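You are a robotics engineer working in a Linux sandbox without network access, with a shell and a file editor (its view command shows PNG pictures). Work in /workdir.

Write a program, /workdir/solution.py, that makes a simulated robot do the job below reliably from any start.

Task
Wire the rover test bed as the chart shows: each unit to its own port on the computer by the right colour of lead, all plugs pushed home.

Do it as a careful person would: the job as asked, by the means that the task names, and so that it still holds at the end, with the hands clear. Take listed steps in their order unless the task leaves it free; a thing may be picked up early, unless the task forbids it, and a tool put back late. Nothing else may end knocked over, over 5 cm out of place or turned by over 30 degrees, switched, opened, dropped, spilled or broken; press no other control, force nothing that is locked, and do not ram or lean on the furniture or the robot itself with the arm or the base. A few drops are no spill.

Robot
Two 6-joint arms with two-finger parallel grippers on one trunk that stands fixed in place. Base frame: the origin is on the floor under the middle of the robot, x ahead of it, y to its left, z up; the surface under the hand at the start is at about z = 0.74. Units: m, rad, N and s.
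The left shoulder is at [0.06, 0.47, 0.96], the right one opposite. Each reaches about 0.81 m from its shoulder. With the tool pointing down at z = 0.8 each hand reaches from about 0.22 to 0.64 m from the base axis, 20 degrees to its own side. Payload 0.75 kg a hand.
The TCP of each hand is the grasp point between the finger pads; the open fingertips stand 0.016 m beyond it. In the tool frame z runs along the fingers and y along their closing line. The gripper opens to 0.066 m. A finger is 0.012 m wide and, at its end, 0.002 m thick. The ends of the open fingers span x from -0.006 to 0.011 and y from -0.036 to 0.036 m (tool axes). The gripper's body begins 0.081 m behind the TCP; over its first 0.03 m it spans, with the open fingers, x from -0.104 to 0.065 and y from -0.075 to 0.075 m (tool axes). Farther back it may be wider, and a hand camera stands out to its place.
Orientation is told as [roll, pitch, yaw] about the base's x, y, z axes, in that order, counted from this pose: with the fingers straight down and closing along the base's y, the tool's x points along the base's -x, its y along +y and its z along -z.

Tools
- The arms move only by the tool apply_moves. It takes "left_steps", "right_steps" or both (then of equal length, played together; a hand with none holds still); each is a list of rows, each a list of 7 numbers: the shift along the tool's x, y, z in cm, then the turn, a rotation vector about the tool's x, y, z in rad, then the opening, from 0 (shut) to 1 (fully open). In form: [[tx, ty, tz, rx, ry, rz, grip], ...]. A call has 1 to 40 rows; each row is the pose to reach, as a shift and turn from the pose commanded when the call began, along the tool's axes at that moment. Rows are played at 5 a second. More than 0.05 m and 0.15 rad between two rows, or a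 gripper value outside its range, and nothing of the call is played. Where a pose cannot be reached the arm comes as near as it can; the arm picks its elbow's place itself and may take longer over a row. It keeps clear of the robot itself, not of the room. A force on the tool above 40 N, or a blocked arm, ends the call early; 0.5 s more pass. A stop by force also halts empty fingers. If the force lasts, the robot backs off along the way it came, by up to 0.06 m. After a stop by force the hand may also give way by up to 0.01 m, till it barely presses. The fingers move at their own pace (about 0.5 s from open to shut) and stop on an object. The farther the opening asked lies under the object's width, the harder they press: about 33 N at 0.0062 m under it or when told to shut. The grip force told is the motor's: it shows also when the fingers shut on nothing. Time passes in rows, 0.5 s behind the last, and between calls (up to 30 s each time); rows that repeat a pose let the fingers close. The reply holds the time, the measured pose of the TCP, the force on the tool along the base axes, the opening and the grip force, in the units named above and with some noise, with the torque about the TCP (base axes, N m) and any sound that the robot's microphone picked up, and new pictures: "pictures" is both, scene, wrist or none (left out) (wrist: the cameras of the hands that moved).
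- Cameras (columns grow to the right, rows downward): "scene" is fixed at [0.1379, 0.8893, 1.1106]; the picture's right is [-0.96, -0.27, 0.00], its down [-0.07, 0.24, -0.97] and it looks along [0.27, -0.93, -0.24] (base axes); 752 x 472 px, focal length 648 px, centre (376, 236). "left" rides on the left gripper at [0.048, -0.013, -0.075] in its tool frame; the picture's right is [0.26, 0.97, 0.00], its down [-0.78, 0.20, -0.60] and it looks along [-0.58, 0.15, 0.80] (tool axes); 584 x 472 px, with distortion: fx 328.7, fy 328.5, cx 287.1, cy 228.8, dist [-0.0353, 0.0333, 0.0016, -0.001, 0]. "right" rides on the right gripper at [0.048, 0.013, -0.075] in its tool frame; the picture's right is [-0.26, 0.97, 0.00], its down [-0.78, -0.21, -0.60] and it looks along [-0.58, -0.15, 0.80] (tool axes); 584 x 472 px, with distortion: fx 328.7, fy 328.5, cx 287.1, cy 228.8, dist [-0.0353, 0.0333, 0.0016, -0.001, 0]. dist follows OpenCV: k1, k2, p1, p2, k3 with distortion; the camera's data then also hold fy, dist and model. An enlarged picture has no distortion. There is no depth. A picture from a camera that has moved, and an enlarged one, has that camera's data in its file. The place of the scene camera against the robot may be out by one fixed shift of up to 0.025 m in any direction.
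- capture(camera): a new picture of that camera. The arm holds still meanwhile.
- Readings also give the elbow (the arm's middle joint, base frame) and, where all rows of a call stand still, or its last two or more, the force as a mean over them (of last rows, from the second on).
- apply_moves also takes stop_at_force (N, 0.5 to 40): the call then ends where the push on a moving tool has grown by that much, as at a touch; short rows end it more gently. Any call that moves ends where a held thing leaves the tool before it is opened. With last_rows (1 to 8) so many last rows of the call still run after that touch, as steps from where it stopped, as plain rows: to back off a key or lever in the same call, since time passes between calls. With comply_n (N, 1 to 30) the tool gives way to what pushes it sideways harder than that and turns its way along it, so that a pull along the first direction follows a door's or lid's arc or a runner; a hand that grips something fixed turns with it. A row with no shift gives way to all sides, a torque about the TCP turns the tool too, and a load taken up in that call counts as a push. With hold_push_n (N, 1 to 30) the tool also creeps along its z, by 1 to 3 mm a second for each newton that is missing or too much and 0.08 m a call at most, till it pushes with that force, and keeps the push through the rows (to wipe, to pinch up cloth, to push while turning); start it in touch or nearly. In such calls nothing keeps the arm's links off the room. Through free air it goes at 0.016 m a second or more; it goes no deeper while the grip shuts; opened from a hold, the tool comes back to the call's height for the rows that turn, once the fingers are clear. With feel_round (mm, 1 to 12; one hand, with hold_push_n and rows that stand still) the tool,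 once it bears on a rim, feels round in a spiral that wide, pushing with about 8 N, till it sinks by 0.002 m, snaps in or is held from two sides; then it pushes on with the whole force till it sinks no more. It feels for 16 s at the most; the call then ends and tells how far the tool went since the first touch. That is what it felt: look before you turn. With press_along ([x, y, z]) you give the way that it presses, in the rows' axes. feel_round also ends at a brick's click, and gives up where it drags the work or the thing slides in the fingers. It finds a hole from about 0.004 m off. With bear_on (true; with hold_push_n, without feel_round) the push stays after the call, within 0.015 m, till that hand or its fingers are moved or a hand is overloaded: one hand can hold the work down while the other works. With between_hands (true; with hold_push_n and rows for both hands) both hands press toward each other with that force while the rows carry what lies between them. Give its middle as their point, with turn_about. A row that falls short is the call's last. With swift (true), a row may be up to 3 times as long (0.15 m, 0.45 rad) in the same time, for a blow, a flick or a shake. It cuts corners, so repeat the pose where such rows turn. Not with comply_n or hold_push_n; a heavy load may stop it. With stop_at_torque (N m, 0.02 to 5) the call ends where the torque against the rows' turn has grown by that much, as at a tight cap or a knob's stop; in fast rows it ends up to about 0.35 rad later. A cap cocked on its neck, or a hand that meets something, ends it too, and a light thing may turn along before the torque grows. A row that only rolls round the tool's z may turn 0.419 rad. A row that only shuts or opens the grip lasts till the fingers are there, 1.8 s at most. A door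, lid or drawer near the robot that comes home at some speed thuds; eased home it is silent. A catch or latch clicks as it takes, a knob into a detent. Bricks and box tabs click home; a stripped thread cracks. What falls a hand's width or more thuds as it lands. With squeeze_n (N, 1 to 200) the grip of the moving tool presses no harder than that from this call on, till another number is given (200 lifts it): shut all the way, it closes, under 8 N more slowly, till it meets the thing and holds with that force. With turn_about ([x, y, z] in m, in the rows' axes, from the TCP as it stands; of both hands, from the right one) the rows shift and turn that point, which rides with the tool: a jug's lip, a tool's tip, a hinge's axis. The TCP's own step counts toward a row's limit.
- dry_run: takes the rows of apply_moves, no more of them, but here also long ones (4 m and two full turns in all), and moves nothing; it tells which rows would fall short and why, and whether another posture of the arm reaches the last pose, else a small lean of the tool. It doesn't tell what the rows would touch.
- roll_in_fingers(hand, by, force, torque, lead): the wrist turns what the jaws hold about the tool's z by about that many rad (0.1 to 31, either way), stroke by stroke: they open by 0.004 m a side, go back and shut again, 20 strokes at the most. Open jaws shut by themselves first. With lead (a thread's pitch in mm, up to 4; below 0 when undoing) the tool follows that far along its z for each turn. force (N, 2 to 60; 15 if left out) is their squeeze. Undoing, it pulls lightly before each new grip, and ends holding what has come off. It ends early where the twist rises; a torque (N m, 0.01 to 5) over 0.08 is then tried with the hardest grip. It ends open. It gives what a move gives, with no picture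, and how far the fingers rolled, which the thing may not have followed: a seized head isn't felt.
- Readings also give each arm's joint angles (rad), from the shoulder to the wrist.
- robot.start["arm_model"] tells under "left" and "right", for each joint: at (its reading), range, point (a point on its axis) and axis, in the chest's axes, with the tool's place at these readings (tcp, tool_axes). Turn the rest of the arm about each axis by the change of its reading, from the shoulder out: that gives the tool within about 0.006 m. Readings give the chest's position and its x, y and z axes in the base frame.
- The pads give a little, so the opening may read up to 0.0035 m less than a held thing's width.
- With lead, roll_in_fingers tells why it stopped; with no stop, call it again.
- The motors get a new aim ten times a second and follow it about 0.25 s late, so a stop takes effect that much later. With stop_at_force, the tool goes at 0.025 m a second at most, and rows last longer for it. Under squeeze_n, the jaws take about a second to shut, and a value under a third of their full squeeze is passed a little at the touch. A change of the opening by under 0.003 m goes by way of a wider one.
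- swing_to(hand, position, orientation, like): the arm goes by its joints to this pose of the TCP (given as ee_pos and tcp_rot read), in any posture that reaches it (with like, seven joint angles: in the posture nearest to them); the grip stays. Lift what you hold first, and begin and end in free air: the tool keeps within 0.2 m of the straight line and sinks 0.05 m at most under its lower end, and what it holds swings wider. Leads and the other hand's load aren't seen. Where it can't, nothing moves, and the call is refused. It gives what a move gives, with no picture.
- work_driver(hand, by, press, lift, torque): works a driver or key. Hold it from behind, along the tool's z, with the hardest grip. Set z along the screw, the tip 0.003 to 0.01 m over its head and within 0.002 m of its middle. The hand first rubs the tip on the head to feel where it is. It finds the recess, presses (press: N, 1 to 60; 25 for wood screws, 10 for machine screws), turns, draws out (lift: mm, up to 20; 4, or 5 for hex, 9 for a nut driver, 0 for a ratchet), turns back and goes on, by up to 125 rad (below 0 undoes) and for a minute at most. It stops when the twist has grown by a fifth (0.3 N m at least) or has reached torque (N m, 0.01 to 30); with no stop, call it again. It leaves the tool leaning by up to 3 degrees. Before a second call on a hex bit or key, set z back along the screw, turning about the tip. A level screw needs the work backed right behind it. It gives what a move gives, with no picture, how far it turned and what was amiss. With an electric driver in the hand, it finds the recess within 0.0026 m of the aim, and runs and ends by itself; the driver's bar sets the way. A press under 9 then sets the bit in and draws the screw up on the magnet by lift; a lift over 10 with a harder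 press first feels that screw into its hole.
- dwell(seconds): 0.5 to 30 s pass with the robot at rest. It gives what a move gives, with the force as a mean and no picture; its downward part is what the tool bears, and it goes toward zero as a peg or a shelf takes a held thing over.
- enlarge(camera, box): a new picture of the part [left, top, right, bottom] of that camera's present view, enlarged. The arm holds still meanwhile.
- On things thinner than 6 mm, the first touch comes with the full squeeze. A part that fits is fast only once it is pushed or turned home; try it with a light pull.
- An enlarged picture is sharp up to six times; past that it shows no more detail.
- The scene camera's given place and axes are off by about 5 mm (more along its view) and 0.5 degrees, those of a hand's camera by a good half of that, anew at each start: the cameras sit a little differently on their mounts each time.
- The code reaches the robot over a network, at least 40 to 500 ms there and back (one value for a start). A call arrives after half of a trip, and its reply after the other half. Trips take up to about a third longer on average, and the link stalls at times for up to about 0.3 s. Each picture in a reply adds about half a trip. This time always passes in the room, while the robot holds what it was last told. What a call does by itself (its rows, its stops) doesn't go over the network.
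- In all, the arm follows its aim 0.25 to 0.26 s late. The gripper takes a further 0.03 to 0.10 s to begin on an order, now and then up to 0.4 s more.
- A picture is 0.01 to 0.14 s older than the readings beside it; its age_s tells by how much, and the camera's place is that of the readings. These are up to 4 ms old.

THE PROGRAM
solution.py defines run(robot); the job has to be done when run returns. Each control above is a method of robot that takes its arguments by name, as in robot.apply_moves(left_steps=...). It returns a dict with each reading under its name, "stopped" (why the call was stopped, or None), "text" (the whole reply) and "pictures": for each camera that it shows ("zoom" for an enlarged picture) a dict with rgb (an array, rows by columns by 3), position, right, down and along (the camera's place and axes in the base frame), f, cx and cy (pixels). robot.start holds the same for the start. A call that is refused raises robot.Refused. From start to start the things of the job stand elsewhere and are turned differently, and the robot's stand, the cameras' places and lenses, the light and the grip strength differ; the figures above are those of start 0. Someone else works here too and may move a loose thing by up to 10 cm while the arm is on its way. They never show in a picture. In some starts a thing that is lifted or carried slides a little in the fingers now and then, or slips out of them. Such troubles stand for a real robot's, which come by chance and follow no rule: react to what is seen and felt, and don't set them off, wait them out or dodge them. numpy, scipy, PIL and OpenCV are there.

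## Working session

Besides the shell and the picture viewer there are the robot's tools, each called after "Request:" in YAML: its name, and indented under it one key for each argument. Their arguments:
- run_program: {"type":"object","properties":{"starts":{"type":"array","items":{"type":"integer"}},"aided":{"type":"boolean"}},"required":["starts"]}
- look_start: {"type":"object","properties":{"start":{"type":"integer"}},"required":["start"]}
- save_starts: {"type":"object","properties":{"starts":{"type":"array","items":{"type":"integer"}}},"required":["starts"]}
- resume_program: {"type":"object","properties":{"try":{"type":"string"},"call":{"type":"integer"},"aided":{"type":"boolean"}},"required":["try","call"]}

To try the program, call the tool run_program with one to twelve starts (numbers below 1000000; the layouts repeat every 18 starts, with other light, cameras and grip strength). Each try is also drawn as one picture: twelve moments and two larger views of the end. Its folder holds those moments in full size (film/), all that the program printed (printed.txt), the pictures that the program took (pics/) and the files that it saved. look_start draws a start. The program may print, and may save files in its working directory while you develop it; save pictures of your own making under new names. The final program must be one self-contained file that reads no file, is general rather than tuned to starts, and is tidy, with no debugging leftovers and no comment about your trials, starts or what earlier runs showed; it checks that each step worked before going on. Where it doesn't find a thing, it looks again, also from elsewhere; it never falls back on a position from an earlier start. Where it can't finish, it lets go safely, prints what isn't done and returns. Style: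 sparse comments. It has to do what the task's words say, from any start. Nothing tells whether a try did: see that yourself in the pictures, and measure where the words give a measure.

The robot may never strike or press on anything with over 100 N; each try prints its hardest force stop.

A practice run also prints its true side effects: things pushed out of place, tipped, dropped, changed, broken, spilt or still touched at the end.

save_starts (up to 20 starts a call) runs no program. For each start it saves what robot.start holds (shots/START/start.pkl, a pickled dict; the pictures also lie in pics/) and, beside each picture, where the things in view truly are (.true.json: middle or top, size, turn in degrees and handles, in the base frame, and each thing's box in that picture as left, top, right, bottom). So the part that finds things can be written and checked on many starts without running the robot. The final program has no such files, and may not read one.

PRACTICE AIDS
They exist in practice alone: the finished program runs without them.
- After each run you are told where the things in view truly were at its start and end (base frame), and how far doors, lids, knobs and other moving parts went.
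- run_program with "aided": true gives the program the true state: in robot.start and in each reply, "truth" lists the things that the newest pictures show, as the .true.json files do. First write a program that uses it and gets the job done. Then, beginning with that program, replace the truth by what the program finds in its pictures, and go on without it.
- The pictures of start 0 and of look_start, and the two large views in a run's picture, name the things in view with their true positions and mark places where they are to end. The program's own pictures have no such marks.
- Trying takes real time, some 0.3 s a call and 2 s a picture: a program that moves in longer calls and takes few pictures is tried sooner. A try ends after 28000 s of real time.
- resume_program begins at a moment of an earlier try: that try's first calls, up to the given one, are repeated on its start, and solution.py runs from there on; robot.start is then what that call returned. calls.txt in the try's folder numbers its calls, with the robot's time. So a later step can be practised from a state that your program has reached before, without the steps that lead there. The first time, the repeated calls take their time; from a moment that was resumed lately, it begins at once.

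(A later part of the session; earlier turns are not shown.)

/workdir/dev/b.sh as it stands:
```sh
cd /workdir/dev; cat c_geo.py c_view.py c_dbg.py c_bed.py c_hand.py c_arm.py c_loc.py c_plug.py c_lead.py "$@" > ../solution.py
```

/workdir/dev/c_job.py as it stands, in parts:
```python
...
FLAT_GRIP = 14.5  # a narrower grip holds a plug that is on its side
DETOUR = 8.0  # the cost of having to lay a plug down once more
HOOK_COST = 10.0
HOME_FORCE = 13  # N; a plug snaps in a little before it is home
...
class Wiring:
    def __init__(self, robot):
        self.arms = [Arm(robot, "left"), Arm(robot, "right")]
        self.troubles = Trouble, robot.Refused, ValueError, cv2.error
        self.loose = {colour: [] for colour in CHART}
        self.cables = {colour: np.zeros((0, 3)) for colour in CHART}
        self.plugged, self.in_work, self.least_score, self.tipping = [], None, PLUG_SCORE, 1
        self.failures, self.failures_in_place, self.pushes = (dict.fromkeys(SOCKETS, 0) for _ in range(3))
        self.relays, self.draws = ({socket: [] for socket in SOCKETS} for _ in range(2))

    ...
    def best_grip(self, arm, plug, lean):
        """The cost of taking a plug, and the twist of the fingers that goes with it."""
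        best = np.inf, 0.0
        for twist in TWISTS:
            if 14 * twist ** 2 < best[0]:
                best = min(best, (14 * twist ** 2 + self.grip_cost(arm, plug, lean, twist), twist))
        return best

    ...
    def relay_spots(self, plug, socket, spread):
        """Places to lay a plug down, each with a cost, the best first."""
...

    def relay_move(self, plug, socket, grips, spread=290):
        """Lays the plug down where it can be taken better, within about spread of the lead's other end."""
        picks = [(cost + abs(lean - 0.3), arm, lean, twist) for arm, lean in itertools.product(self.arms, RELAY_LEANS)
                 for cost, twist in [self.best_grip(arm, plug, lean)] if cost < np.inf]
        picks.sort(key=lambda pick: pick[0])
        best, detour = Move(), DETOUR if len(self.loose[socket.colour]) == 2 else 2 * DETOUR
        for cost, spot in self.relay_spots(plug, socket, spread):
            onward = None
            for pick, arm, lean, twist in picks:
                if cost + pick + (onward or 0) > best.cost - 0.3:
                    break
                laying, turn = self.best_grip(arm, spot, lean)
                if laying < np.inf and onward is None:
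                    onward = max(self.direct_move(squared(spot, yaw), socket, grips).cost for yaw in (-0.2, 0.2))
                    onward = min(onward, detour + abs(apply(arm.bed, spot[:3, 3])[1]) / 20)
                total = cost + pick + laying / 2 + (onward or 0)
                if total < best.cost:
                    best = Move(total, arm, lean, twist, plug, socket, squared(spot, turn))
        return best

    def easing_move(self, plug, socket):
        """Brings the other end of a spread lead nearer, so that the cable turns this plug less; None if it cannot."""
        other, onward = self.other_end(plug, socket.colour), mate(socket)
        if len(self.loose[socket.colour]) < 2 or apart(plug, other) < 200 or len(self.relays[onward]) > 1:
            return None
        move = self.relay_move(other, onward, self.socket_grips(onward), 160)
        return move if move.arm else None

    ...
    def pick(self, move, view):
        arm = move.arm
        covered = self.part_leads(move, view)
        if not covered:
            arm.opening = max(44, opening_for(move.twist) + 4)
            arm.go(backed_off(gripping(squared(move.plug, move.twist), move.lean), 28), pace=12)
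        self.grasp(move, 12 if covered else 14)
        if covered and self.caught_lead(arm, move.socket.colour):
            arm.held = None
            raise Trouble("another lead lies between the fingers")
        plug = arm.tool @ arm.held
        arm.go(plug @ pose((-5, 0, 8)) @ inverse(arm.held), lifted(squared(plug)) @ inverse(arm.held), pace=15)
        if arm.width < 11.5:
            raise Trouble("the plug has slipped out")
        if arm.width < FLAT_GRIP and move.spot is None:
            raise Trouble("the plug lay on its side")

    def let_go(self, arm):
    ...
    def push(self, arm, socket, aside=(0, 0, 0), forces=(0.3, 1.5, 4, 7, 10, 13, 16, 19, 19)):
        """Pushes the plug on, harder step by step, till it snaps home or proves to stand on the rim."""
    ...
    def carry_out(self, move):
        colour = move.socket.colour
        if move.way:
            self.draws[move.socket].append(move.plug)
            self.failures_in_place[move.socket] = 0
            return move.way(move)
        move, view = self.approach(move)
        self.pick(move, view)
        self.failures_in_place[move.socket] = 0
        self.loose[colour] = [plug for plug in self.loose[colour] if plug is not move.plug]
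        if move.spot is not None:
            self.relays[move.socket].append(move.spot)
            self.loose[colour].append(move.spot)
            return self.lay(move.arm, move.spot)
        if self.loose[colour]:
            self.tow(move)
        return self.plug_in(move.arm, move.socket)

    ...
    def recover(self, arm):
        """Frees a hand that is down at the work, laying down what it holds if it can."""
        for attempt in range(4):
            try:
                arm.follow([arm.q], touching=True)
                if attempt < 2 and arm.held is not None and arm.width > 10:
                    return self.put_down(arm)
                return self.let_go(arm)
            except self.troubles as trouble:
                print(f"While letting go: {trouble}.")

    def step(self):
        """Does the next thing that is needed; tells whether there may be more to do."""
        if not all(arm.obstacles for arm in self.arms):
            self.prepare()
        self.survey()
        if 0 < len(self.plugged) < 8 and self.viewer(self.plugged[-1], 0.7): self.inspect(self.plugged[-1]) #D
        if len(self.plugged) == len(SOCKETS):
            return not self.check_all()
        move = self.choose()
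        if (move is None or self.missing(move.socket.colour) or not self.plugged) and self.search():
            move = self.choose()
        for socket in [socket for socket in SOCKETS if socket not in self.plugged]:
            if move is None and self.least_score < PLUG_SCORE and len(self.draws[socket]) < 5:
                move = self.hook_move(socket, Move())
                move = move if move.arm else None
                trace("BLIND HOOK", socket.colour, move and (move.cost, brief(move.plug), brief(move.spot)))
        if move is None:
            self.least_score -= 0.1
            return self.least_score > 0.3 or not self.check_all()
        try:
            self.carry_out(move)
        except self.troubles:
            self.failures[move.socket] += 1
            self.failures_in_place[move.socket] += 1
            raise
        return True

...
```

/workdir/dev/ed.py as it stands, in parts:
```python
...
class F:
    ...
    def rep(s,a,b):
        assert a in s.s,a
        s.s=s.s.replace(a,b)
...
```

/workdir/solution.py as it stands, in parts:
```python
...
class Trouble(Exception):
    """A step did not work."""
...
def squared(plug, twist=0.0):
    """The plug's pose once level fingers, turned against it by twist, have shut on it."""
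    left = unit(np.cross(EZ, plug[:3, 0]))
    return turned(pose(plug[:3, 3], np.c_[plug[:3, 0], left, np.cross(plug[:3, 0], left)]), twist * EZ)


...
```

```bash
cd /workdir/dev; cat c_lead.py c_plug.py; cat x5.py; ls ..; cat ../tries/031_start72/printed.txt 2>/dev/null || find .. -path '*031_start72*' -name printed.txt | xargs cat
```

```text
LEAD_LENGTH, TOW_LENGTH, CARRY_Z = 355.0, 265.0, 66.0


def seat(socket, x=0.0):
    return pose((x, socket.y, SOCKET_Z))


def mate(socket):
    return next(other for other in CHART[socket.colour] if other != socket)


def side_of(colour):
    return np.sign(sum(socket.y for socket in CHART[colour]))


def is_wide(colour):
    left, right = CHART[colour]
    return left.y - right.y > 0.5 * LEAD_LENGTH


def squared(plug, twist=0.0):
    """The plug's pose once level fingers, turned against it by twist, have shut on it."""
    left = unit(np.cross(EZ, plug[:3, 0]))
    return turned(pose(plug[:3, 3], np.c_[plug[:3, 0], left, np.cross(plug[:3, 0], left)]), twist * EZ)


def gripping(plug, lean, place=(-15, 0, 1)):
    return plug @ hand_pose(place, 0, lean)


def opening_for(twist):
    return PICK_OPENING + 26 * abs(twist)


def backed_off(tool, distance=55):
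    return tool @ pose(-distance * EZ)


def lifted(plug):
    return pose((CARRY_Z - plug[2, 3]) * EZ) @ plug @ pose(-15 * EX)


def beneath(plug, socket):
    """Whether a plug in the socket would bar the hand from a loose one."""
    x, y, _ = apply(plug, MIDDLE)
    return x > -72 and abs(y - socket.y) < 45


def depth_in_loop(plug, colour):
    """How far a loose plug lies inside the loop that a lead makes once it is wired."""
    left, right = (apply(seat(socket), REAR)[:2] for socket in CHART[colour])
    reach, t = np.sqrt((LEAD_LENGTH ** 2 - (left - right)[1] ** 2) / 5), np.linspace(0, 1, 30)[:, None]
    loop = left + (3 - 2 * t) * t * t * (right - left) - 4 * t * (1 - t) * (reach, 0)
    loop = np.vstack([left + (200, 0), loop, right + (200, 0)]).astype(np.float32)
    return cv2.pointPolygonTest(loop, apply(plug, MIDDLE)[:2].tolist(), True)


def trapped(plug, colour, wired):
    """Whether the plug would have to be lifted through a wired lead's loop and carried to the other side."""
    return any(side_of(other) != side_of(colour) and depth_in_loop(plug, other) > -12 for other in wired)


def cover_cost(plug, colour, wired):
    """A cost for a loose plug that lies under wired leads or inside their loops."""
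    depths = {other: depth_in_loop(plug, other) for other in wired if other != colour}
    return sum((depth > -12) + np.clip(3 - abs(depth) / 14, 0, 2) + 10 * trapped(plug, colour, [other])
               for other, depth in depths.items())


def depth_in_bend(points, cable):
    """How far each point lies inside the bend of a lead as it is seen."""
    if len(cable) < 3:
        return np.full(len(points), -np.inf)
    hull = cv2.convexHull(cable[:, :2].astype(np.float32))
    return np.array([cv2.pointPolygonTest(hull, (float(x), float(y)), True) for x, y, _ in points])


def towed(plug, point, length):
    """Where a plug comes to lie when its cable, held that far behind it, is carried to a point."""
    way = (point - apply(plug, REAR)) * (1, 1, 0)
    drag = max(0, np.linalg.norm(way) - length)
    turn = 0.8 * wrap(np.arctan2(-way[1], -way[0]) - heading(plug)) * (1 - np.exp(-drag / 30))
    return pose(apply(plug, REAR) + drag * unit(way), (heading(plug) + turn) * EZ) @ pose(-REAR)


def resting_yaw(middle, other, socket):
    """The way that its springy cable turns the plug for a socket when it is laid at that place."""
    x, y, _ = middle - apply(other, MIDDLE)
    splay = np.interp(np.hypot(x, y), (0, 130, 245, 300, 380), (-25, 0, 21, 40, 90))
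    return wrap(np.arctan2(y, x) + (splay - 90) * DEG * (1 if socket == CHART[socket.colour][0] else -1))


def along_cable(points, plug):
    """Follows the cable from a plug; gives a pose on it for every 10 mm."""
    tree, place, yaw, poses = KDTree(points[:, :2]), apply(plug, REAR)[:2], heading(plug), []
    turns = np.arange(-30, 31, 5) * DEG
    while len(poses) < 22:
        ways = -np.c_[np.cos(yaw + turns), np.sin(yaw + turns)]
        gaps = tree.query(place + ways[:, None] * np.arange(6, 31, 6)[:, None], 4)[0]
        misses = gaps.mean(2).clip(None, 10).mean(1) + np.abs(turns) / 2
        if misses.min() > 9.5:
            break
        place, yaw = place + 10 * ways[misses.argmin()], yaw + turns[misses.argmin()]
        poses.append(lying((*place, 4), yaw))
    return poses


# Plug frame: origin in the middle of the body's front, x along the metal tip, z up.
BODY = (-28, -8.5, -7), (0, 8.5, 7)
BOOT = (-40, -3.5, -3.5), (-28, 3.5, 3.5)
TAIL = (-52, -1.8, -3), (-40, 1.8, 1.5)
MIDDLE, REAR = -14 * EX, -40 * EX
TIPS = {"red": (8, 2.8, 2.8), "yellow": (8, 2.8, 2.8), "blue": (11, 6, 4), "green": (7, 6, 2.3)}
PLUG_SCORE = 0.58


def plug_outline(eye, spacing):
    rim = box_outline(eye, *BODY, 2.0, spacing)
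    rows = [rim[~through_box(rim[:, :3], eye, (-48, -4.6, -4.6), (-28.6, 4.6, 4.6))]]
    radius = 4.62 + 0.151 * (eye[0] + 28)
    for way in (1, -1):
        angle = np.arctan2(eye[2], eye[1]) + way * np.arccos(np.clip(radius / np.hypot(eye[1], eye[2]), -1, 1))
        out = np.array([0, np.cos(angle), np.sin(angle)])
        side = segment(4.62 * out - 28 * EX, 3.11 * out - 38 * EX, out, STEP, spacing)
        rows.append(side[~through_box(2 * side[:, :3] - eye, eye, *BODY)])
    return np.vstack(rows)


def turned(plug, turn):
    return plug @ pose(MIDDLE, turn) @ pose(-MIDDLE)


def lying(middle, yaw):
    return pose(middle, yaw * EZ) @ pose(-MIDDLE)


def apart(plug, other):
    return np.linalg.norm(apply(plug, MIDDLE) - apply(other, MIDDLE))


def fit_plug(view, image, free, expected, stiffness, span=0.0, turns=((0, 0, 0),)):
    scale, start = view.f / expected[2, 3], expected
    if span:
        starts = [pose(d * unit(expected[:3, 3])) @ turned(expected, turn) for d in (-4, 0, 4) for turn in turns]
        start = best_shift(view, image, free, plug_outline(inverse(expected)[:3, 3], 1.5), starts, span,
                           max(1.5, span * scale / 14))
    spacing = float(np.clip(4 / scale, 0.6, 1.5))
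    return Fit(view, image, free, lambda eye: plug_outline(eye, spacing), start, expected, stiffness,
               (4 + 1.5 * scale, 3 + scale, 3 + scale / 2, 3, 3), 0.12)


def hide_plug(view, free, T, colour, margin):
    length, half_y, half_z = TIPS[colour]
    for box in (BODY, ((0, -half_y, -half_z), (length, half_y, half_z)), ((-50, -4.5, -6), (-28, 4.5, 4.5))):
        cover(view, free, apply(T, corners(*box)), margin)


def overlap(view, mask, T):
    """How well the mask fills a plug's picture and leaves its rim clear, from 0 to 1."""
    boxes = (np.add(BODY[0], 0.5), np.add(BODY[1], -0.5)), BOOT, TAIL
    hulls = [view.project(apply(T, corners(*box))) for box in boxes]
    middle = apply(T, MIDDLE)
    scale = view.f / max(30, middle[2])
    low, high = (np.clip(view.project(middle) + d * scale, 0, view.size).astype(int) for d in (-40, 40))
    window = np.s_[low[1]:high[1], low[0]:high[0]]
    outside = np.ones(mask[window].shape, np.uint8)
    if not outside.size:
        return 0.0
    for hull in hulls:
        cv2.fillConvexPoly(outside, cv2.convexHull(((hull - low) * 8).astype(np.int32)), 0, shift=3)
    distance = cv2.distanceTransform(outside, cv2.DIST_L2, 3)[view.free[window] > 0.5] / scale
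    filled, within = mask[window][view.free[window] > 0.5], distance == 0
    return filled[within].sum() / (1 + within.sum() + 0.6 * filled[~within & (distance < 6)].sum())


def lumps(whole, view, camera, colour):
    """The patches of the table that a lead's colour covers as widely as a plug does."""
    def disc(size):
        return cv2.getStructuringElement(cv2.MORPH_ELLIPSE, (size, size))

    table = np.stack(np.mgrid[-400:120:1.5, -640:640:1.5, 7:8], -1)[:, :, 0]
    pixels = view.project(apply(inverse(camera), table)).astype(np.float32).clip(-99, 9999)
    own, hidden = ((cv2.remap(image, pixels, None, cv2.INTER_LINEAR) > 0.4).astype(np.uint8)
                   for image in (whole.tint(colour) * whole.free, whole.free - view.free))
    covered = own | hidden & cv2.morphologyEx(own, cv2.MORPH_CLOSE, disc(9))
    covered &= (table[..., 0] < -2) | (np.abs(table[..., 1]) > 364)
    thick = cv2.distanceTransform(covered, cv2.DIST_L2, 5) * 1.5 > 6.5
    count, labels = cv2.connectedComponents(cv2.dilate(thick.astype(np.uint8), disc(5)))
    patches = [table[labels == label] for label in range(1, count)]
    return [patch for patch in patches if len(patch) < 1300
            and not any(through_box(patch.mean(0), camera[:3, 3], *box) for box in CASES + FITTINGS)]


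def find_plugs(whole, camera, colour, least=PLUG_SCORE):
    """The plugs of a colour that lie on the table, in the bed frame, each with a score."""
    view, image, tint = whole.only(colour), whole.cutout(colour), whole.tint(colour)
    mask, cable = (tint > 0.4).astype(np.float32), np.where(view.free, tint > 0.3, np.float32(0.4))
    tails = np.array([apply(pose(REAR - 3 * EZ, yaw * DEG * EZ), np.outer(range(-36, -9, 3), EX))
                      for yaw in range(-24, 25, 4)])

    def rating(fit):
        trailing = sample(cable, view.project(apply(fit.pose, tails))).mean(1).max()
        facing = (camera @ fit.pose)[0, 0]
        return 0.62 * overlap(view, mask, fit.pose) + 0.26 * fit.share + 0.12 * trailing + 0.015 * facing

    def fit_on(patch):
        guesses = [inverse(camera) @ lying(patch.mean(0), yaw * DEG) @ pose(d * EX)
                   for yaw in range(0, 360, 15) for d in (-6, 1, 8)]
        scores, fits = np.array([overlap(view, mask, T) for T in guesses]), []
        for _ in range(4):
            best = int(scores.argmax())
            fits.append(fit_plug(view, image, view.free, guesses[best], weights(8, 8, 1, 0.05, 0.05, 0.2)))
            scores[(best // 3 * 3 + np.arange(-3, 6)) % len(scores)] = -1
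        return max(fits, key=rating)

    found = []
    for patch in lumps(whole, view, camera, colour):
        for _ in range(2):  # two plugs may touch
            fit, spread = fit_on(patch), patch - patch.mean(0)
            if rating(fit) < 0.82:
                half = spread @ np.linalg.eigh(spread.T @ spread)[1][:, -1] > 0
                fit = max(fit, fit_on(patch[half]), fit_on(patch[~half]), key=rating)
            shown = whole.shows(apply(fit.pose, corners((-34, -8, -6), (0, 8, 6)))).mean()
            if rating(fit) > least and shown > 0.7:
                found.append((rating(fit) * shown, camera @ fit.pose))
            hide_plug(view, mask, fit.pose, colour, 3)
            patch = patch[sample(mask, view.project(apply(inverse(camera), patch))) > 0.5]
            if len(patch) < 60:
                break
    return found


def refit_plug(whole, camera, plug, colour):
    """The pose of a plug that lies about there, perhaps tilted; None where the picture does not show it."""
    view, image, stiffness = whole.only(colour), whole.cutout(colour), weights(10, 10, 4, 0.15, 0.15, 0.2)
    fits = []
    for span, rolls, turns in ((5, (0,), (0,)), (14, (0, -30, 30, -60, 60, 90), (-18, 0, 18))):
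        tilts = [np.array([0, pitch, yaw]) * DEG for pitch in turns for yaw in turns]
        guesses = [inverse(camera) @ turned(plug, roll * DEG * EX) for roll in rolls]
        fits += [fit_plug(view, image, view.free, guess, stiffness, span, tilts) for guess in guesses]
        fit = max(fits, key=lambda fit: fit.share - 0.05 * abs((camera @ fit.pose)[2, 1]) - (fit.count < 30))
        if fit.share > 0.88:
            break
    trace("  near", [round(f.share, 2) for f in fits], fit.count, offset(inverse(plug) @ camera @ fit.pose) / U, offset(camera @ fit.pose) / U, view=view, fits=[fit], data=dict(colour=colour, camera=camera, plug=plug))
    return camera @ fit.pose if fit.share > 0.6 and fit.count >= 30 else None


def fit_held(view, expected, colour):
    """Fits a plug that the fingers hold, allowing for it to have slid or tilted; None where that fails."""
    image, mask, everywhere = view.cutout(colour), view.tint(colour) > 0.4, np.ones_like(view.grey)
    stiffness, rated = weights(3, 0.5, 3, 0.01, 0.15, 0.01), []
    for span, pitch in ((3, 0), (8, 0), (14, 0), (8, 9), (8, -9), (8, 18), (8, -18), (8, 27), (8, -27)):
        fit = fit_plug(view, image, everywhere, expected, stiffness, span, [pitch * DEG * EY])
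        rated.append((overlap(view, mask, fit.pose) + 0.25 * fit.share, fit))
        if rated[-1][0] > 1.02:
            break
    rating, fit = max(rated, key=lambda item: item[0])
    fit.rating = rating #D
    return fit if rating > 0.9 and fit.share > 0.45 else None


def colour_share(plug, colour, sights):
    """How much of a plug's place has that colour in the best of some pictures; 1 where none shows it."""
    body = apply(plug, np.mgrid[-24:-3:4, -4:5:4, :1].reshape(3, -1).T)
    return max(((sample(view.tint(colour), view.project(points)) > 0.3).mean() for view, camera in sights
                for points in [apply(inverse(camera), body)] if view.shows(points).all()), default=1)


def cable_points(view, camera, colour):
    """Where a lead covers the table, in the bed frame."""
    pixels = np.argwhere(view.tint(colour) * view.free > 0.4)[:, ::-1]
    rays = view.rays(pixels) @ camera[:3, :3].T
    rays = rays[rays[:, 2] < -0.2]
    points = camera[:3, 3] + rays * (4 - camera[2, 3]) / rays[:, 2:]
    points = np.unique((points[(points[:, 0] < -5) & (np.abs(points[:, 1]) < 600)] / 4).round(), axis=0) * 4
    return points[KDTree(points).query(points, 4)[0][:, -1] < 10]




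def run(robot):
    for s in ("left", "right"):
        robot.start["pictures"][s] = robot.capture(camera=s)["pictures"][s]
        robot.swing_to(hand=s, position=robot.start[s + "_ee_pos"], orientation=robot.start[s + "_tcp_rot"], like=robot.start[s + "_joint angles"])
    job = Wiring(robot)
    job.plugged = [s for s in SOCKETS if s.y != 69]
    job.wire()
RESUMED = True
dev
pics
runs
shots
solution.py
start0
view
A step did not work: the plug lay on its side.
The yellow plug is not home in MOTOR on the motor.
The yellow plug is not home in DRIVE on the computer.
A step did not work: the plug lay on its side.
A step did not work: the plug lay on its side.
A step did not work: the plug lay on its side.
A step did not work: the plug lay on its side.
A step did not work: the plug lay on its side.
A step did not work: the plug lay on its side.
A step did not work: the plug lay on its side.
A step did not work: the plug lay on its side.
A step did not work: the blue plug is not seen well.
A step did not work: the fingers did not close on the blue plug alone.
The green plug is not home in RADIO on the computer.
The green plug is not home in RADIO on the computer.
The blue plug is not home in CAMERA on the camera.
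Traceback (most recent call last):
  File "solution.py", line 1780, in run
    Wiring(robot).wire()
    ~~~~~~~~~~~~~~~~~~^^
  File "solution.py", line 1770, in wire
    if not self.attempt(action):
           ~~~~~~~~~~~~^^^^^^^^
  File "solution.py", line 1759, in attempt
    return action()
  File "solution.py", line 1747, in step
    return self.least_score > 0.3 or not self.check_all()
                                         ~~~~~~~~~~~~~~^^
  File "solution.py", line 1673, in check_all
    return all(self.check(socket) for socket in sorted(self.plugged, key=lambda socket: abs(socket.y)))
  File "solution.py", line 1673, in <genexpr>
    return all(self.check(socket) for socket in sorted(self.plugged, key=lambda socket: abs(socket.y)))
               ~~~~~~~~~~^^^^^^^^
  File "solution.py", line 1666, in check
    self.push_again(socket, min(gap, 6))
    ~~~~~~~~~~~~~~~^^^^^^^^^^^^^^^^^^^^^
  File "solution.py", line 1687, in push_again
    self.push(arm, socket, forces=(0, 4, 7, 10, HOME_FORCE) + (16,) * (gap > 4 or self.pushes[socket] > 1))
                                                              ~~~~~~^~~~~~~~~~~~~~~~~~~~~~~~~~~~~~~~~~~~~~
TypeError: can't multiply sequence by non-int of type 'numpy.bool'
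```

```bash
cd /workdir/dev; sed -n 400,505p c_job.py
```

```text
            else:
                move = move._replace(plug=plug)
            if move.plug is not plug:
                break
            if move.arm is not arm:
                self.stand(arm)
            elif still:
                return move, view
        raise Trouble(f"the {colour} plug does not lie as it was seen")

    def part_leads(self, move, view):
        """Where another lead may hang over the plug, comes down with shut fingers and spreads them under it."""
        arm, plug = move.arm, squared(move.plug, move.twist)
        T = inverse(arm.camera) @ plug
        leads, outside = np.any(view.other_leads(move.socket.colour), 0), np.ones_like(view.grey)
        way_down = np.vstack([corners((-30, -22, 7), (-8, 22, 7)), corners((-48, -24, 36), (-14, 24, 36))])
        cover(view, outside, apply(T, way_down), 1)
        if (leads * view.free * (outside == 0)).sum() < 40:
            return False
        gaps = cv2.distanceTransform((~leads).astype(np.uint8), cv2.DIST_L2, 5) * T[2, 3] / view.f

        def room(y):
            return min(4, sample(gaps, view.project(apply(T, np.linspace((-20, y, 8), (-28, y, 36), 12)))).min())

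        sides = sorted((0, 6, -6, 12, -12), key=lambda y: abs(y) / 12 - room(y))
        y, z = sides[self.failures[move.socket] % 2], 12 + 4.8 * abs(np.sin(move.lean))
        trace("  parting", y, [round(float(room(y)), 1) for y in sides])
        arm.set_opening(0)
        stops = [gripping(plug, move.lean, place) for place in ((-24, y, 38), (-17, y, z), (-17, 0, z))]
        arm.go(*stops[:2], pace=5)
        for stop in stops[1:]:
            arm.settle(stop, PINCH, (3, 3, 1.5), 2)
        arm.set_opening(opening_for(move.twist) + 4)
        return True

    def caught_lead(self, arm, colour):
        """Whether another lead runs between the fingers: it then crosses their rim an odd number of times."""
        view, up = arm.look(), TIP_OUTER + 40 * REAR_SLOPE
        ends = [on_finger(np.multiply(point, (1, 0.5, 1)), side, arm.width) for point, side in
                ((up, 1), (TIP_OUTER, 1), (TIP_OUTER, -1), (up, -1))]
        rim = np.vstack([np.linspace(a, b, 60) for a, b in zip(ends, ends[1:])])
        rim = view.project(apply(inverse(arm.mount), rim))
        crossings = [(np.diff(np.convolve(sample(lead.astype(np.float32), rim), np.ones(5)) > 2.5).sum() // 2)
                     for lead in view.other_leads(colour)]
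        for x in rim: cv2.circle(view.rgb, tuple(x.astype(int).tolist()), 1, (255, 0, 255)) #D
        trace("  caught", np.array(crossings), view=view)
        return any(count % 2 for count in crossings)

    def shut_on(self, arm, target, above, opening=PICK_OPENING):
        arm.opening = opening
        arm.go(backed_off(target, above), target, pace=4)
        arm.settle(target, PINCH, (1.5, 1.5, 1), 3)
        miss = apply(arm.tool, PINCH) - apply(target, PINCH) #D
        arm.set_opening(0)
        trace("  grip", miss, arm.width, arm.force)

    def grasp(self, move, above):
        """Finds the plug from close by and shuts the fingers on it, coming from that far above."""
        arm, colour, opening = move.arm, move.socket.colour, opening_for(move.twist)
        plug = refit_plug(arm.look(apply(move.plug, MIDDLE), 2), arm.camera, move.plug, colour)
        if plug is None:
            raise Trouble(f"the {colour} plug is not seen well")
        place = ((-15, -18, -13)[self.failures[move.socket] % 3], 0, 1 + (self.crowding(plug, colour) > 1.2) * 1.5)
        roll = wrap(2 * np.arctan2(plug[2, 1], plug[2, 2])) / 2
        for most in (0.8, 0.7, 0.6, 0.5, 0.35, 0):
            held = turned(squared(plug, move.twist), np.sign(roll) * np.clip(abs(roll) - 0.15, 0, most) * EX)
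            raised = gripping(held, move.lean, np.add(place, 3 * EZ))
            if abs(roll) - most < 0.65 and arm.strain(raised, opening) < np.inf:
                break
        if abs(roll) > 0.15: trace("  roll", roll / DEG, most / DEG) #D
        self.shut_on(arm, gripping(held, move.lean, place), above, opening)
        if not 11.5 < arm.width < 18:
            raise Trouble(f"the fingers did not close on the {colour} plug alone")
        arm.held = inverse(arm.tool) @ held

    def draw(self, move):
        """Takes the cable where it lies on the table and pulls it along."""
        arm, colour = move.arm, move.socket.colour
        hold, end = (squared(T, move.twist) for T in (move.plug, move.spot))
        arm.travel(backed_off(gripping(hold, move.lean)))
        x, y, _ = (apply(inverse(hold), cable_points(self.look(arm), arm.camera, colour)) - MIDDLE).T
        near = (np.abs(x) < 16) & (np.abs(y) < 20)
        if near.sum() < 8:
            raise Trouble(f"the {colour} cable is not where it was seen")
        slope, aside = np.polyfit(x[near], y[near], 1)
        trace("  cable", near.sum(), slope, aside)
        hold = turned(hold @ pose(aside * EY), np.clip(slope, -0.3, 0.3) * EZ)
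        self.shut_on(arm, gripping(hold, move.lean, MIDDLE - 1.5 * EZ), 18, 24)
        if arm.width > 8:
            raise Trouble(f"the fingers closed on more than the {colour} cable")
        arm.go(*[gripping(T, move.lean, MIDDLE + 5 * EZ) for T in (hold, end)], pace=8, touching=True)
        trace("  drawn", arm.width, arm.force)
        self.let_go(arm)

    def hook(self, move):
        """Sets the shut fingers down in the bend of a lead and slides them along the table."""
        arm = move.arm
        start, end = (gripping(squared(T, move.twist), move.lean, MIDDLE - 3 * EZ) for T in (move.plug, move.spot))
        arm.travel(backed_off(start))
        self.look(arm)
        arm.set_opening(0)
        self.shut_on(arm, start, 18, 0)
        arm.go(end, pace=8, touching=True)
        trace("  hooked", apply(arm.tool, PINCH), arm.force, view=arm.look())
        self.let_go(arm)
```

```bash
cd /workdir/dev; cat c_arm.py; grep -n ") \* (\|\] \* (" c_*.py | head -30
```

```text
JOINTS = [0, 1, 3, 4, 5, 6]


class Chain:
    """Kinematics of one arm in the base frame."""

    def __init__(self, model, chest):
        points = np.array(model["point"])[JOINTS] * 1000
        upper = points[2] - points[1]
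        self.limits = np.array(model["range"])[JOINTS]
        mirror = -np.sign(model["axis"][0][2])
        self.signs = np.array([mirror, 1, 1, mirror, 1, mirror])
        self.shoulder = points[1] + chest
        self.upper, self.fore = np.linalg.norm(upper), np.linalg.norm(points[4] - points[2])
        self.hand = np.linalg.norm(np.array(model["tcp"]) * 1000 - points[4])
        self.bend = np.arctan2(upper @ np.cross(model["axis"][1], EZ), upper[2]) - model["at"][1]

    def forward(self, q):
        R, place, axes, points = np.eye(3), self.shoulder, [], []
        angles = q * self.signs + (0, self.bend, -self.bend, 0, 0, 0)
        for axis, angle, link in zip((-EZ, EY, EY, -EZ, EY, -EZ), angles, (0, self.upper, self.fore, 0, self.hand, 0)):
            axes.append(R @ axis)
            points.append(place)
            R = R @ cv2.Rodrigues(axis * angle)[0]
            place = place + link * R[:, 2]
        return pose(place, R), np.c_[np.cross(axes, place - points), axes].T * self.signs

    def solve(self, target):
        """The elbow-up postures for a pose, without regard to the joints' limits."""
        x, y, z = apply(target, -self.hand * EZ) - self.shoulder
        cosine = (x * x + y * y + z * z - self.upper ** 2 - self.fore ** 2) / (2 * self.upper * self.fore)
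        waist, elbow = np.arctan2(y, x), np.arccos(np.clip(cosine, -1, 1))
        shoulder = np.arctan2(np.hypot(x, y), z) - np.arctan2(np.sin(elbow), self.upper / self.fore + np.cos(elbow))
        R = pose(turn=-(shoulder + elbow) * EY) @ pose(turn=-waist * EZ) @ target
        wrists = [(-np.arctan2(s * R[1, 2], s * R[0, 2]), s * np.arccos(np.clip(R[2, 2], -1, 1)),
                   -np.arctan2(s * R[2, 1], -s * R[2, 0])) for s in (1, -1)]
        return [self.signs * (-waist, shoulder - self.bend, elbow + self.bend, *wrist) for wrist in wrists]

    def room(self, q):
        """How far a posture is from a joint's limit or from a stretched elbow."""
        left = np.minimum(q - self.limits[:, 0], self.limits[:, 1] - q) * (1, 1, 1, 0.25, 1, 0.25)
        return min(left.min(), (q[2] - self.bend - 0.2) / 3)

    def place(self, position, q):
        """Brings the tool to a position by the first three joints."""
        q = q.copy()
        for _ in range(8):
            T, J = self.forward(q)
            J = J[:3, :3]
            q[:3] += np.linalg.solve(J.T @ J + 100 * np.eye(3), J.T @ (position - T[:3, 3]))
        return q


class Trouble(Exception):
    """A step did not work."""


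class Arm:
    """One arm, moved in the bed frame.

    A Kalman filter holds the bed's pose, the joints' fixed errors and their passing slack. Each joint
    trails its aim by lag + band in the direction of its travel; both are learnt and made up for.
    """

    SLACK = np.array([0.15, 0.15, 0.2, 0.8, 0.5, 0.8]) * DEG
    STIFFNESS = np.array([70, 260, 190, 27, 72, 20]) * 1000.0  # N mm per rad
    STAND = (-300, -700, 0), (182, 700, 833)

    def __init__(self, robot, side):
        self.robot, self.side, self.sign = robot, side, 1 if side == "left" else -1
        self.chain = Chain(robot.start["arm_model"][side], np.array(robot.start["chest position"]) * 1000)
        self.heard = ""
        self.read(robot.start)
        self.aim, self.aim_q = self.chain.forward(self.q)[0], self.q.copy()
        self.opening, self.held, self.obstacles = FULL_OPENING, None, []
        picture = robot.start["pictures"][side]
        self.lens = View(picture)
        axes = Rotation.from_matrix(np.array([picture[key] for key in ("right", "down", "along")]).T).as_matrix()
        self.mount = inverse(self.aim) @ pose(np.array(picture["position"]) * 1000, axes)
        self.friction = np.c_[np.zeros(6), (0.0055, 0.011, 0.007, 0.0025, 0.002, 0.0045)]
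        self.friction_doubt = np.array([np.diag([0.01, 0.2 * band]) ** 2 for band in self.friction[:, 1]])
        self.bed, self.errors, self.slack = np.eye(4), np.zeros(6), np.zeros(6)
        self.doubt = np.diag(np.r_[40, 40, 8, 0.004, 0.004, 0.1, np.array([1, 1, 1, 2, 2, 2]) * DEG, self.SLACK] ** 2)

    def read(self, reply):
        self.reply = reply
        self.heard += str(reply.get("heard", ""))
        self.width = reply[self.side + "_grip_width"] * 1000
        self.force = np.array(reply[self.side + "_contact_force"])
        q = np.array(reply[self.side + "_joint angles"])[JOINTS]
        T, J = self.chain.forward(q)
        turn = Rotation.from_euler("xyz", reply[self.side + "_tcp_rot"]).as_matrix() @ DOWN
        error = np.r_[np.array(reply[self.side + "_ee_pos"]) * 1000 - T[:3, 3], rotvec(turn @ T[:3, :3].T)]
        W = weights(0.1, 0.1, 0.1, 0.002, 0.002, 0.002)
        self.q = q + np.linalg.solve(J.T @ W @ J + np.eye(6) / 0.0007 ** 2, J.T @ W @ error)

    def tool_at(self, q):
        return inverse(self.bed) @ self.chain.forward(q + self.errors + self.slack)[0]

    @property
    def tool(self):
        return self.tool_at(self.q)

    @property
    def camera(self):
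        return self.tool @ self.mount

    def joints_for(self, target, near):
        postures = [q - self.errors - self.slack for q in self.chain.solve(self.bed @ target)]
        return min((q for q in postures if self.chain.room(q) > 0.025), default=None,
                   key=lambda q: np.abs(q - near).sum() + 20 * np.abs(q[[3, 5]]).clip(2.3).sum())

    def clearance(self, tool, width, held=None):
        points = hand_points(width)
        if held is not None:
            points = np.vstack([points, apply(held, corners((-28, -8, -7), (8, 8, 7)))])
        points = apply(tool, points)
        gaps = [box_distance(apply(self.bed, points), *self.STAND).min()]
        if self.obstacles:
            gaps.append(box_distance(points[:, None], *np.swapaxes(self.obstacles, 0, 1)).min())
        return min(gaps)

    def strain(self, tool, width=PICK_OPENING):
        """The cost of working at a pose: 0 where it is easy, infinite where it is barred."""
        q = self.joints_for(tool, np.zeros(6))
        room = -1 if q is None else self.chain.room(q)
        if room < 0.045 or self.clearance(tool, width) < 1:
            return np.inf
        return (max(0, 0.13 - room) / 0.06) ** 2 + (max(0, 0.4 - abs(q[4])) / 0.15) ** 2

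    def bed_jacobian(self):
        T, J = self.chain.forward(self.q + self.errors + self.slack)
        J[:3] += np.cross(J[3:].T, self.bed[:3, 3] - T[:3, 3]).T
        J = -np.kron(np.eye(2), self.bed[:3, :3].T) @ J
        return np.c_[np.eye(6), J, J]

    def expect_bed(self):
        """The bed's pose in the camera frame and how firmly that is known."""
        H = self.bed_jacobian()
        return inverse(self.camera), np.linalg.inv(H @ self.doubt @ H.T + np.diag([0.1] * 3 + [1e-6] * 3))

    def learn_bed(self, fit):
        H = self.bed_jacobian()
        noise = np.linalg.inv(fit.information / 8 + weights(300, 300, 300, 1, 1, 1))
        gain = self.doubt @ H.T @ np.linalg.inv(H @ self.doubt @ H.T + noise)
        bed, errors, slack, step = self.bed, self.errors, self.slack, np.zeros(18)
        for _ in range(3):
            step = gain @ (offset(self.camera @ fit.pose) + H @ step)
            self.bed, self.errors, self.slack = moved(bed, step), errors + step[6:12], slack + step[12:]
        kept = np.eye(18) - gain @ H
        doubt = kept @ self.doubt @ kept.T + gain @ noise @ gain.T
        self.doubt = (doubt + doubt.T) / 2
        self.loosen(0.01)

    def loosen(self, share):
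        keep = np.r_[np.ones(12), 1 - share * np.ones(6)]
        self.slack = self.slack * keep[12:]
        self.doubt = self.doubt * np.outer(keep, keep)
        self.doubt[12:, 12:] += np.diag((1 - keep[12:] ** 2) * self.SLACK ** 2)

    def learn_friction(self, travel, way, run):
        for j, P in enumerate(self.friction_doubt):
            P[0, 0] += (0.0002 + 0.004 * np.abs(travel)[:3].sum()) ** 2
            h = np.array([1, way[j]])
            miss = self.aim_q[j] - self.q[j] - h @ self.friction[j]
            if way[j] and (run[j] > 0.004 or travel[j] * way[j] > 0.0005 or miss * way[j] > 0):
                gain = P @ h / (h @ P @ h + (0.0015 + 0.02 * min(run[j], 0.1)) ** 2)
                self.friction[j] += gain * np.clip(miss, -0.03, 0.03)
                P -= np.outer(gain, h @ P)
        self.friction[:, 1] = np.clip(self.friction[:, 1], 0, 0.03)

    def aim_here(self):
        self.aim, self.aim_q, self.friction[:, 0] = self.chain.forward(self.q)[0], self.q, 0
        self.friction_doubt[:, 0, 0] += 0.015 ** 2

    def play(self, aims):
        """Sends joint aims as rows; tells whether all of them were reached."""
        before, whole = self.q, True
        for first in range(0, len(aims), 40):
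            poses = [self.chain.forward(q)[0] for q in aims[first:first + 40]]
            grip = self.opening / FULL_OPENING
            rows = [(offset(inverse(self.aim) @ T) / (10, 10, 10, 1, 1, 1)).tolist() + [grip] for T in poses]
            try:
                self.read(self.robot.apply_moves(**{self.side + "_steps": rows}, pictures="none"))
                self.aim, whole = poses[-1], not self.reply["stopped"] and "short by" not in self.reply["text"]
            except self.robot.Refused as refusal:
                print(f"A move was refused: {refusal}")
                whole = False
            if not whole:
                trace("STOP", len(rows), self.reply["stopped"], [l for l in self.reply["text"].split("\n") if "short by" in l], self.q.round(2).tolist(), aims[-1].round(2).tolist())
                self.aim_here()
                break
        self.aim_q = min(self.chain.solve(self.aim), key=lambda q: np.abs(wrap(q - self.q)).sum())
        self.aim_q = self.q + wrap(self.aim_q - self.q)
        travel = np.abs(self.q - before)
        self.loosen(1 - np.exp(-travel / 0.3 - travel.sum() / 2))
        return whole

    def follow(self, path, touching=False, load=0.0):
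        """Runs along joint readings, aiming ahead of each joint by what its friction holds back."""
        lag, band = self.friction.T
        aims, before, way, run = [self.aim_q], self.q, np.zeros(6), np.zeros(6)
        for last, q in zip([before] + path, path):
            now = np.where(np.abs(q - last) > 0.00025, np.sign(q - last), way)
            way, run = now, np.where(now == way, run, 0) + np.abs(q - last)
            aim = q + lag + way * band + load
            gap = offset(inverse(self.chain.forward(aims[-1])[0]) @ self.chain.forward(aim)[0])
            n = 1 + int(max(np.linalg.norm(gap[:3]) / 45, np.linalg.norm(gap[3:]) / 0.135))
            aims += list(np.linspace(aims[-1], aim, n + 1)[1:])
        if not self.play(aims[1:] + aims[-1:]):
            raise Trouble("the arm was stopped on its way")
        if not touching:
            self.learn_friction(self.q - before, way, run)

    def route(self, targets, pace):
        path, known = [self.q], self.errors + self.slack
        for target in targets:
            start, goal = path[-1], self.joints_for(target, path[-1])
            if goal is None:
                raise Trouble("a pose is out of reach")
            a, b = (self.chain.forward(q + known)[0][:3, 3] for q in (start, goal))
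            n = 1 + int(max(np.linalg.norm(b - a) / pace, np.abs(goal - start).max() / 0.12))
            for t in np.arange(1, n + 1) / n:
                path.append(self.chain.place(a + t * (b - a), start + t * (goal - start) + known) - known)
        return path[1:]

    def go(self, *targets, pace=8.0, touching=False):
        self.follow(self.route(targets, pace), touching)

    def press(self, target, point, force):
        """Aims past a pose in such a way that a point of the tool pushes along the bed's x and not sideways."""
        T, J = self.chain.forward(self.q)
        push = force * self.bed[:3, 0]
        torques = J.T @ np.r_[push, np.cross(T[:3, :3] @ point, push)]
        self.follow(self.route([target], 4), True, torques / self.STIFFNESS)

    def travel(self, target, pace=32.0, lifts=(0, 25, 60, 120)):
        """Goes to a pose by the first of these ways that keeps clear of the bed."""
        ends, load = (self.tool, target), (max(self.width, self.opening), self.held)
        wanted = min(10, *(self.clearance(T, *load) - 1 for T in ends))
        for lift in lifts:
            stops = [pose((-0.4 * lift, 0, lift)) @ T for T in ends if lift and T[2, 3] < 200]
            path = self.route([T for T in stops if self.joints_for(T, self.q) is not None] + [target], pace)
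            if all(self.chain.room(q) > 0.01 and self.clearance(self.tool_at(q), *load) >= wanted for q in path):
                return self.follow(self.swing_over(path))
        raise Trouble("there is no clear way")

    def swing_over(self, path):
        """Rows do not lead through a straight wrist: does a path up to just past that and gives the rest."""
        bends = np.array([q[4] for q in path]) * np.sign(self.q[4])
        if bends.min() > -0.03:
            return path
        first, last = np.argmax(bends < 0.05), np.argmax(bends <= max(-0.05, bends.min()))
        if first:
            self.follow(path[:first])
        q = path[last] + self.friction[:, 0]
        T = self.chain.forward(q)[0]
        turn = Rotation.from_matrix(T[:3, :3] @ DOWN).as_euler("xyz")
        self.read(self.robot.swing_to(hand=self.side, position=(T[:3, 3] / 1000).tolist(), orientation=turn.tolist(),
                                      like=np.insert(q, 2, 0).tolist()))
        trace("  swing", (self.q - q) * 1000, self.tool[:3, 3], self.reply["stopped"], self.width)
        if self.reply["stopped"]:
            self.aim_here()
            raise Trouble("the arm was stopped on its way")
        self.aim, self.aim_q = T, q
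        return self.swing_over(path[last:])

    def settle(self, target, point, within, tries):
        """Corrects till a point of the tool lies where the target puts it."""
        for _ in range(tries):
            if (np.abs(apply(self.tool, point) - apply(target, point)) < within).all():
                break
            self.go(target, pace=4)

    def set_opening(self, opening):
        self.opening = opening
        self.play([self.aim_q])

    def look(self, at=None, zoom=1.0):
        """A picture of the whole view, or enlarged about a point of the bed frame."""
        if at is None:
            view = View(self.robot.capture(camera=self.side)["pictures"][self.side])
        else:
            half = self.lens.size / zoom / 2
            middle = np.clip(self.lens.project(apply(inverse(self.camera), at)), half, self.lens.size - half)
            box = np.r_[middle - half, middle + half].round().astype(int).tolist()
            view = View(self.robot.enlarge(camera=self.side, box=box)["pictures"]["zoom"])
        return self.mask_fingers(view)

    def shows(self, points, tool):
        return self.mask_fingers(self.lens).shows(apply(inverse(tool @ self.mount), points)).all()

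    def mask_fingers(self, view):
        view.free[:] = 1
        for side, part in itertools.product((1, -1), (FINGER, KNUCKLE)):
            cover(view, view.free, apply(inverse(self.mount), on_finger(part, side, self.width)), 1.0)
        return view


c_arm.py:41:        left = np.minimum(q - self.limits[:, 0], self.limits[:, 1] - q) * (1, 1, 1, 0.25, 1, 0.25)
c_hand.py:16:    return np.asarray(points) * (1, side, 1) + side * width / 2 * EY
c_job.py:144:        ahead = unit(arm.held[:3, 0] * (1, 0, 1))
c_job.py:145:        expected = inverse(arm.mount) @ pose(arm.held[:3, 3] * (1, 0, 1), np.c_[ahead, EY, np.cross(ahead, EY)])
c_job.py:688:        self.push(arm, socket, forces=(0, 4, 7, 10, HOME_FORCE) + (16,) * (gap > 4 or self.pushes[socket] > 1))
c_lead.py:53:    loop = left + (3 - 2 * t) * t * t * (right - left) - 4 * t * (1 - t) * (reach, 0)
c_lead.py:80:    way = (point - apply(plug, REAR)) * (1, 1, 0)
c_lead.py:82:    turn = 0.8 * wrap(np.arctan2(-way[1], -way[0]) - heading(plug)) * (1 - np.exp(-drag / 30))
c_view.py:30:        plain = dots.min(1) * (dots.min(1) > 0.68 * dots.max(1))
```

```bash
cd /workdir/dev; cat ed.py; cp ../solution.py old031.py; cat > /tmp/e1.py <<'EOF'
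import sys; sys.path.insert(0,'.')
from ed import F
with F('c_job.py') as f:
    f.rep('''        self.push(arm, socket, forces=(0, 4, 7, 10, HOME_FORCE) + (16,) * (gap > 4 or self.pushes[socket] > 1))
''','''        harder = (16,) if gap > 4 or self.pushes[socket] > 1 else ()
        self.push(arm, socket, forces=(0, 4, 7, 10, HOME_FORCE) + harder)
''')
    f.rep('''        if arm.width < FLAT_GRIP and move.spot is None:
            raise Trouble("the plug lay on its side")
''','')
    f.rep('''        self.failures_in_place[move.socket] = 0
        self.loose[colour] = [plug for plug in self.loose[colour] if plug is not move.plug]
''','''        self.failures_in_place[move.socket] = 0
        if move.arm.width < FLAT_GRIP and move.spot is None:
            print(f"The {colour} plug lay on its side.")
            move = move._replace(spot=self.other_spot(move))
        self.loose[colour] = [plug for plug in self.loose[colour] if plug is not move.plug]
''')
    f.rep('''    def easing_move(self, plug, socket):
''','''    def other_spot(self, move):
        """A new place for a held plug, where its cable may twist it less."""
        self.relays[move.socket].append(move.plug)
        for _, spot in self.relay_spots(move.plug, move.socket, SPREAD):
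            cost, turn = self.best_grip(move.arm, spot, move.lean)
            if cost < np.inf:
                return squared(spot, turn)
        raise Trouble("there is no other place for the plug")

    def easing_move(self, plug, socket):
''')
    f.rep('spread=290','spread=SPREAD')
    f.rep('''DETOUR = 8.0''','''SPREAD = 290.0  # how far apart the ends of a lead may be laid
DETOUR = 8.0''')
    f.rep('''        self.troubles = Trouble, robot.Refused, ValueError, cv2.error
''','')
    f.rep('''            except self.troubles as trouble:
                print(f"While''','''            except Exception as trouble:
                print(f"While''')
    f.rep('''        except self.troubles:
''','''        except Exception:
''')
    f.rep('''        except self.troubles as trouble:
''','''        except Exception as trouble:
''')
EOF
python3 /tmp/e1.py; grep -n "troubles" c_*.py; ls ../runs/031_start72; sed -n 395,425p ../runs/031_start72/calls.txt | cut -c1-150; wc -l ../runs/031_start72/calls.txt
```

```text
import re
class F:
    def __init__(s,n): s.n=n;s.s=open(n).read()
    def __enter__(s): return s
    def __exit__(s,t,*a):
        if t is None: open(s.n,'w').write(s.s)
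    def rep(s,a,b):
        assert a in s.s,a
        s.s=s.s.replace(a,b)
    def swap(s,name,new,indent='    '):
        m=re.search(rf'^{indent}def {name}\(.*?(?=^{indent}def |^{indent}# |^{indent}@|^def |^class |\Z)',s.s,re.S|re.M)
        tail=re.search(r'\n*\Z',m.group(0)).group(0)
        s.s=s.s[:m.start()]+(new.strip('\n')+tail if new else '')+s.s[m.end():]
calls.txt
film
film.png
pics
printed.txt
solution.py
395 653.8 s enlarge
396 657.5 s apply_moves
397 658.6 s apply_moves
398 659.7 s apply_moves
399 661.6 s apply_moves
400 662.7 s apply_moves
401 664.2 s apply_moves
402 666.4 s apply_moves
403 667.5 s apply_moves
404 668.8 s apply_moves
405 670.7 s apply_moves
406 672.6 s apply_moves
407 675.9 s apply_moves
408 676.1 s capture
409 676.8 s capture
410 680.4 s enlarge
411 680.7 s enlarge
412 683.1 s enlarge
413 683.4 s enlarge
414 688.7 s apply_moves
415 688.9 s capture
416 693.8 s apply_moves
417 694.9 s apply_moves
418 696.0 s apply_moves
419 697.1 s apply_moves
420 698.2 s apply_moves
421 700.7 s apply_moves
422 702.2 s apply_moves
423 704.3 s apply_moves
424 707.5 s apply_moves
425 707.7 s capture
805 ../runs/031_start72/calls.txt
```

```bash
cd /workdir/dev; sed -i 's/job.plugged = .*/job.plugged = [s for s in SOCKETS if s.y in (295, 23, 180)]/' x5.py; sh b.sh c_job.py x5.py; cat lg.sh; grep -n RESUMED c_*.py
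```

```text
grep -v -e "  bed .* $" -e " push " -e settled -e again -e " held " -e "fingers [lr]" -e "first [lr]" runs/$1/log.txt | sed 's/np.float64//g; s/  */ /g' | cut -c1-${2:-170}
c_dbg.py:6:RESUMED = False
c_loc.py:28:    if RESUMED: best.share += 0.16; sockets = 2 #D
```

Request:
resume_program:
  try: "031_start72"
  call: 407
  aided: true

```text
start 72: the program ran to its end; ended at 1205 s after 348 calls; force stops 2, the hardest at 40 N; side effects: none; picture: runs/032_start72/film.png
truly, at the start (base frame, m): blue lead middle [0.254, -0.024, 0.746]; blue plug middle [0.343, 0.059, 0.747], turned -80.0 degrees; blue plug middle [0.367, -0.069, 0.747], turned -79.0 degrees; red lead middle [0.314, 0.266, 0.743]; red plug middle [0.426, 0.31, 0.747], turned -102.0 degrees; red plug middle [0.399, 0.182, 0.747], turned -102.0 degrees; green lead middle [0.324, -0.081, 0.743]; green plug middle [0.431, -0.028, 0.747], turned -97.0 degrees; green plug middle [0.415, -0.157, 0.747], turned -97.0 degrees; yellow lead middle [0.261, 0.072, 0.743]; yellow plug middle [0.358, 0.142, 0.747], turned -87.0 degrees; yellow plug middle [0.364, 0.012, 0.747], turned -87.0 degrees; wiring chart middle [0.734, 0.111, 0.873], turned -93.0 degrees
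truly, at the end (base frame, m): blue lead middle [0.399, 0.169, 0.773]; blue plug middle [0.472, 0.259, 0.78], turned 92.0 degrees; blue plug middle [0.472, 0.149, 0.78], turned -90.0 degrees; red lead middle [0.402, 0.241, 0.758]; red plug middle [0.471, 0.375, 0.78], turned -90.0 degrees; red plug middle [0.471, 0.103, 0.78], turned -91.0 degrees; green lead middle [0.398, -0.078, 0.771]; green plug middle [0.47, 0.057, 0.78], turned -90.0 degrees; green plug middle [0.47, -0.215, 0.78], turned -90.0 degrees; yellow lead middle [0.378, -0.016, 0.763]; yellow plug middle [0.471, 0.011, 0.78], turned -90.0 degrees; yellow plug middle [0.47, -0.1, 0.78], turned -89.0 degrees
A step did not work: another lead lies between the fingers.
While letting go: the arm was stopped on its way.
A step did not work: the fingers did not close on the blue plug alone.
A step did not work: the yellow plug has slid in the fingers.
The blue plug is not home in CAMERA on the camera.
The blue plug is not home in CAMERA on the camera.
All eight plugs are home.
```

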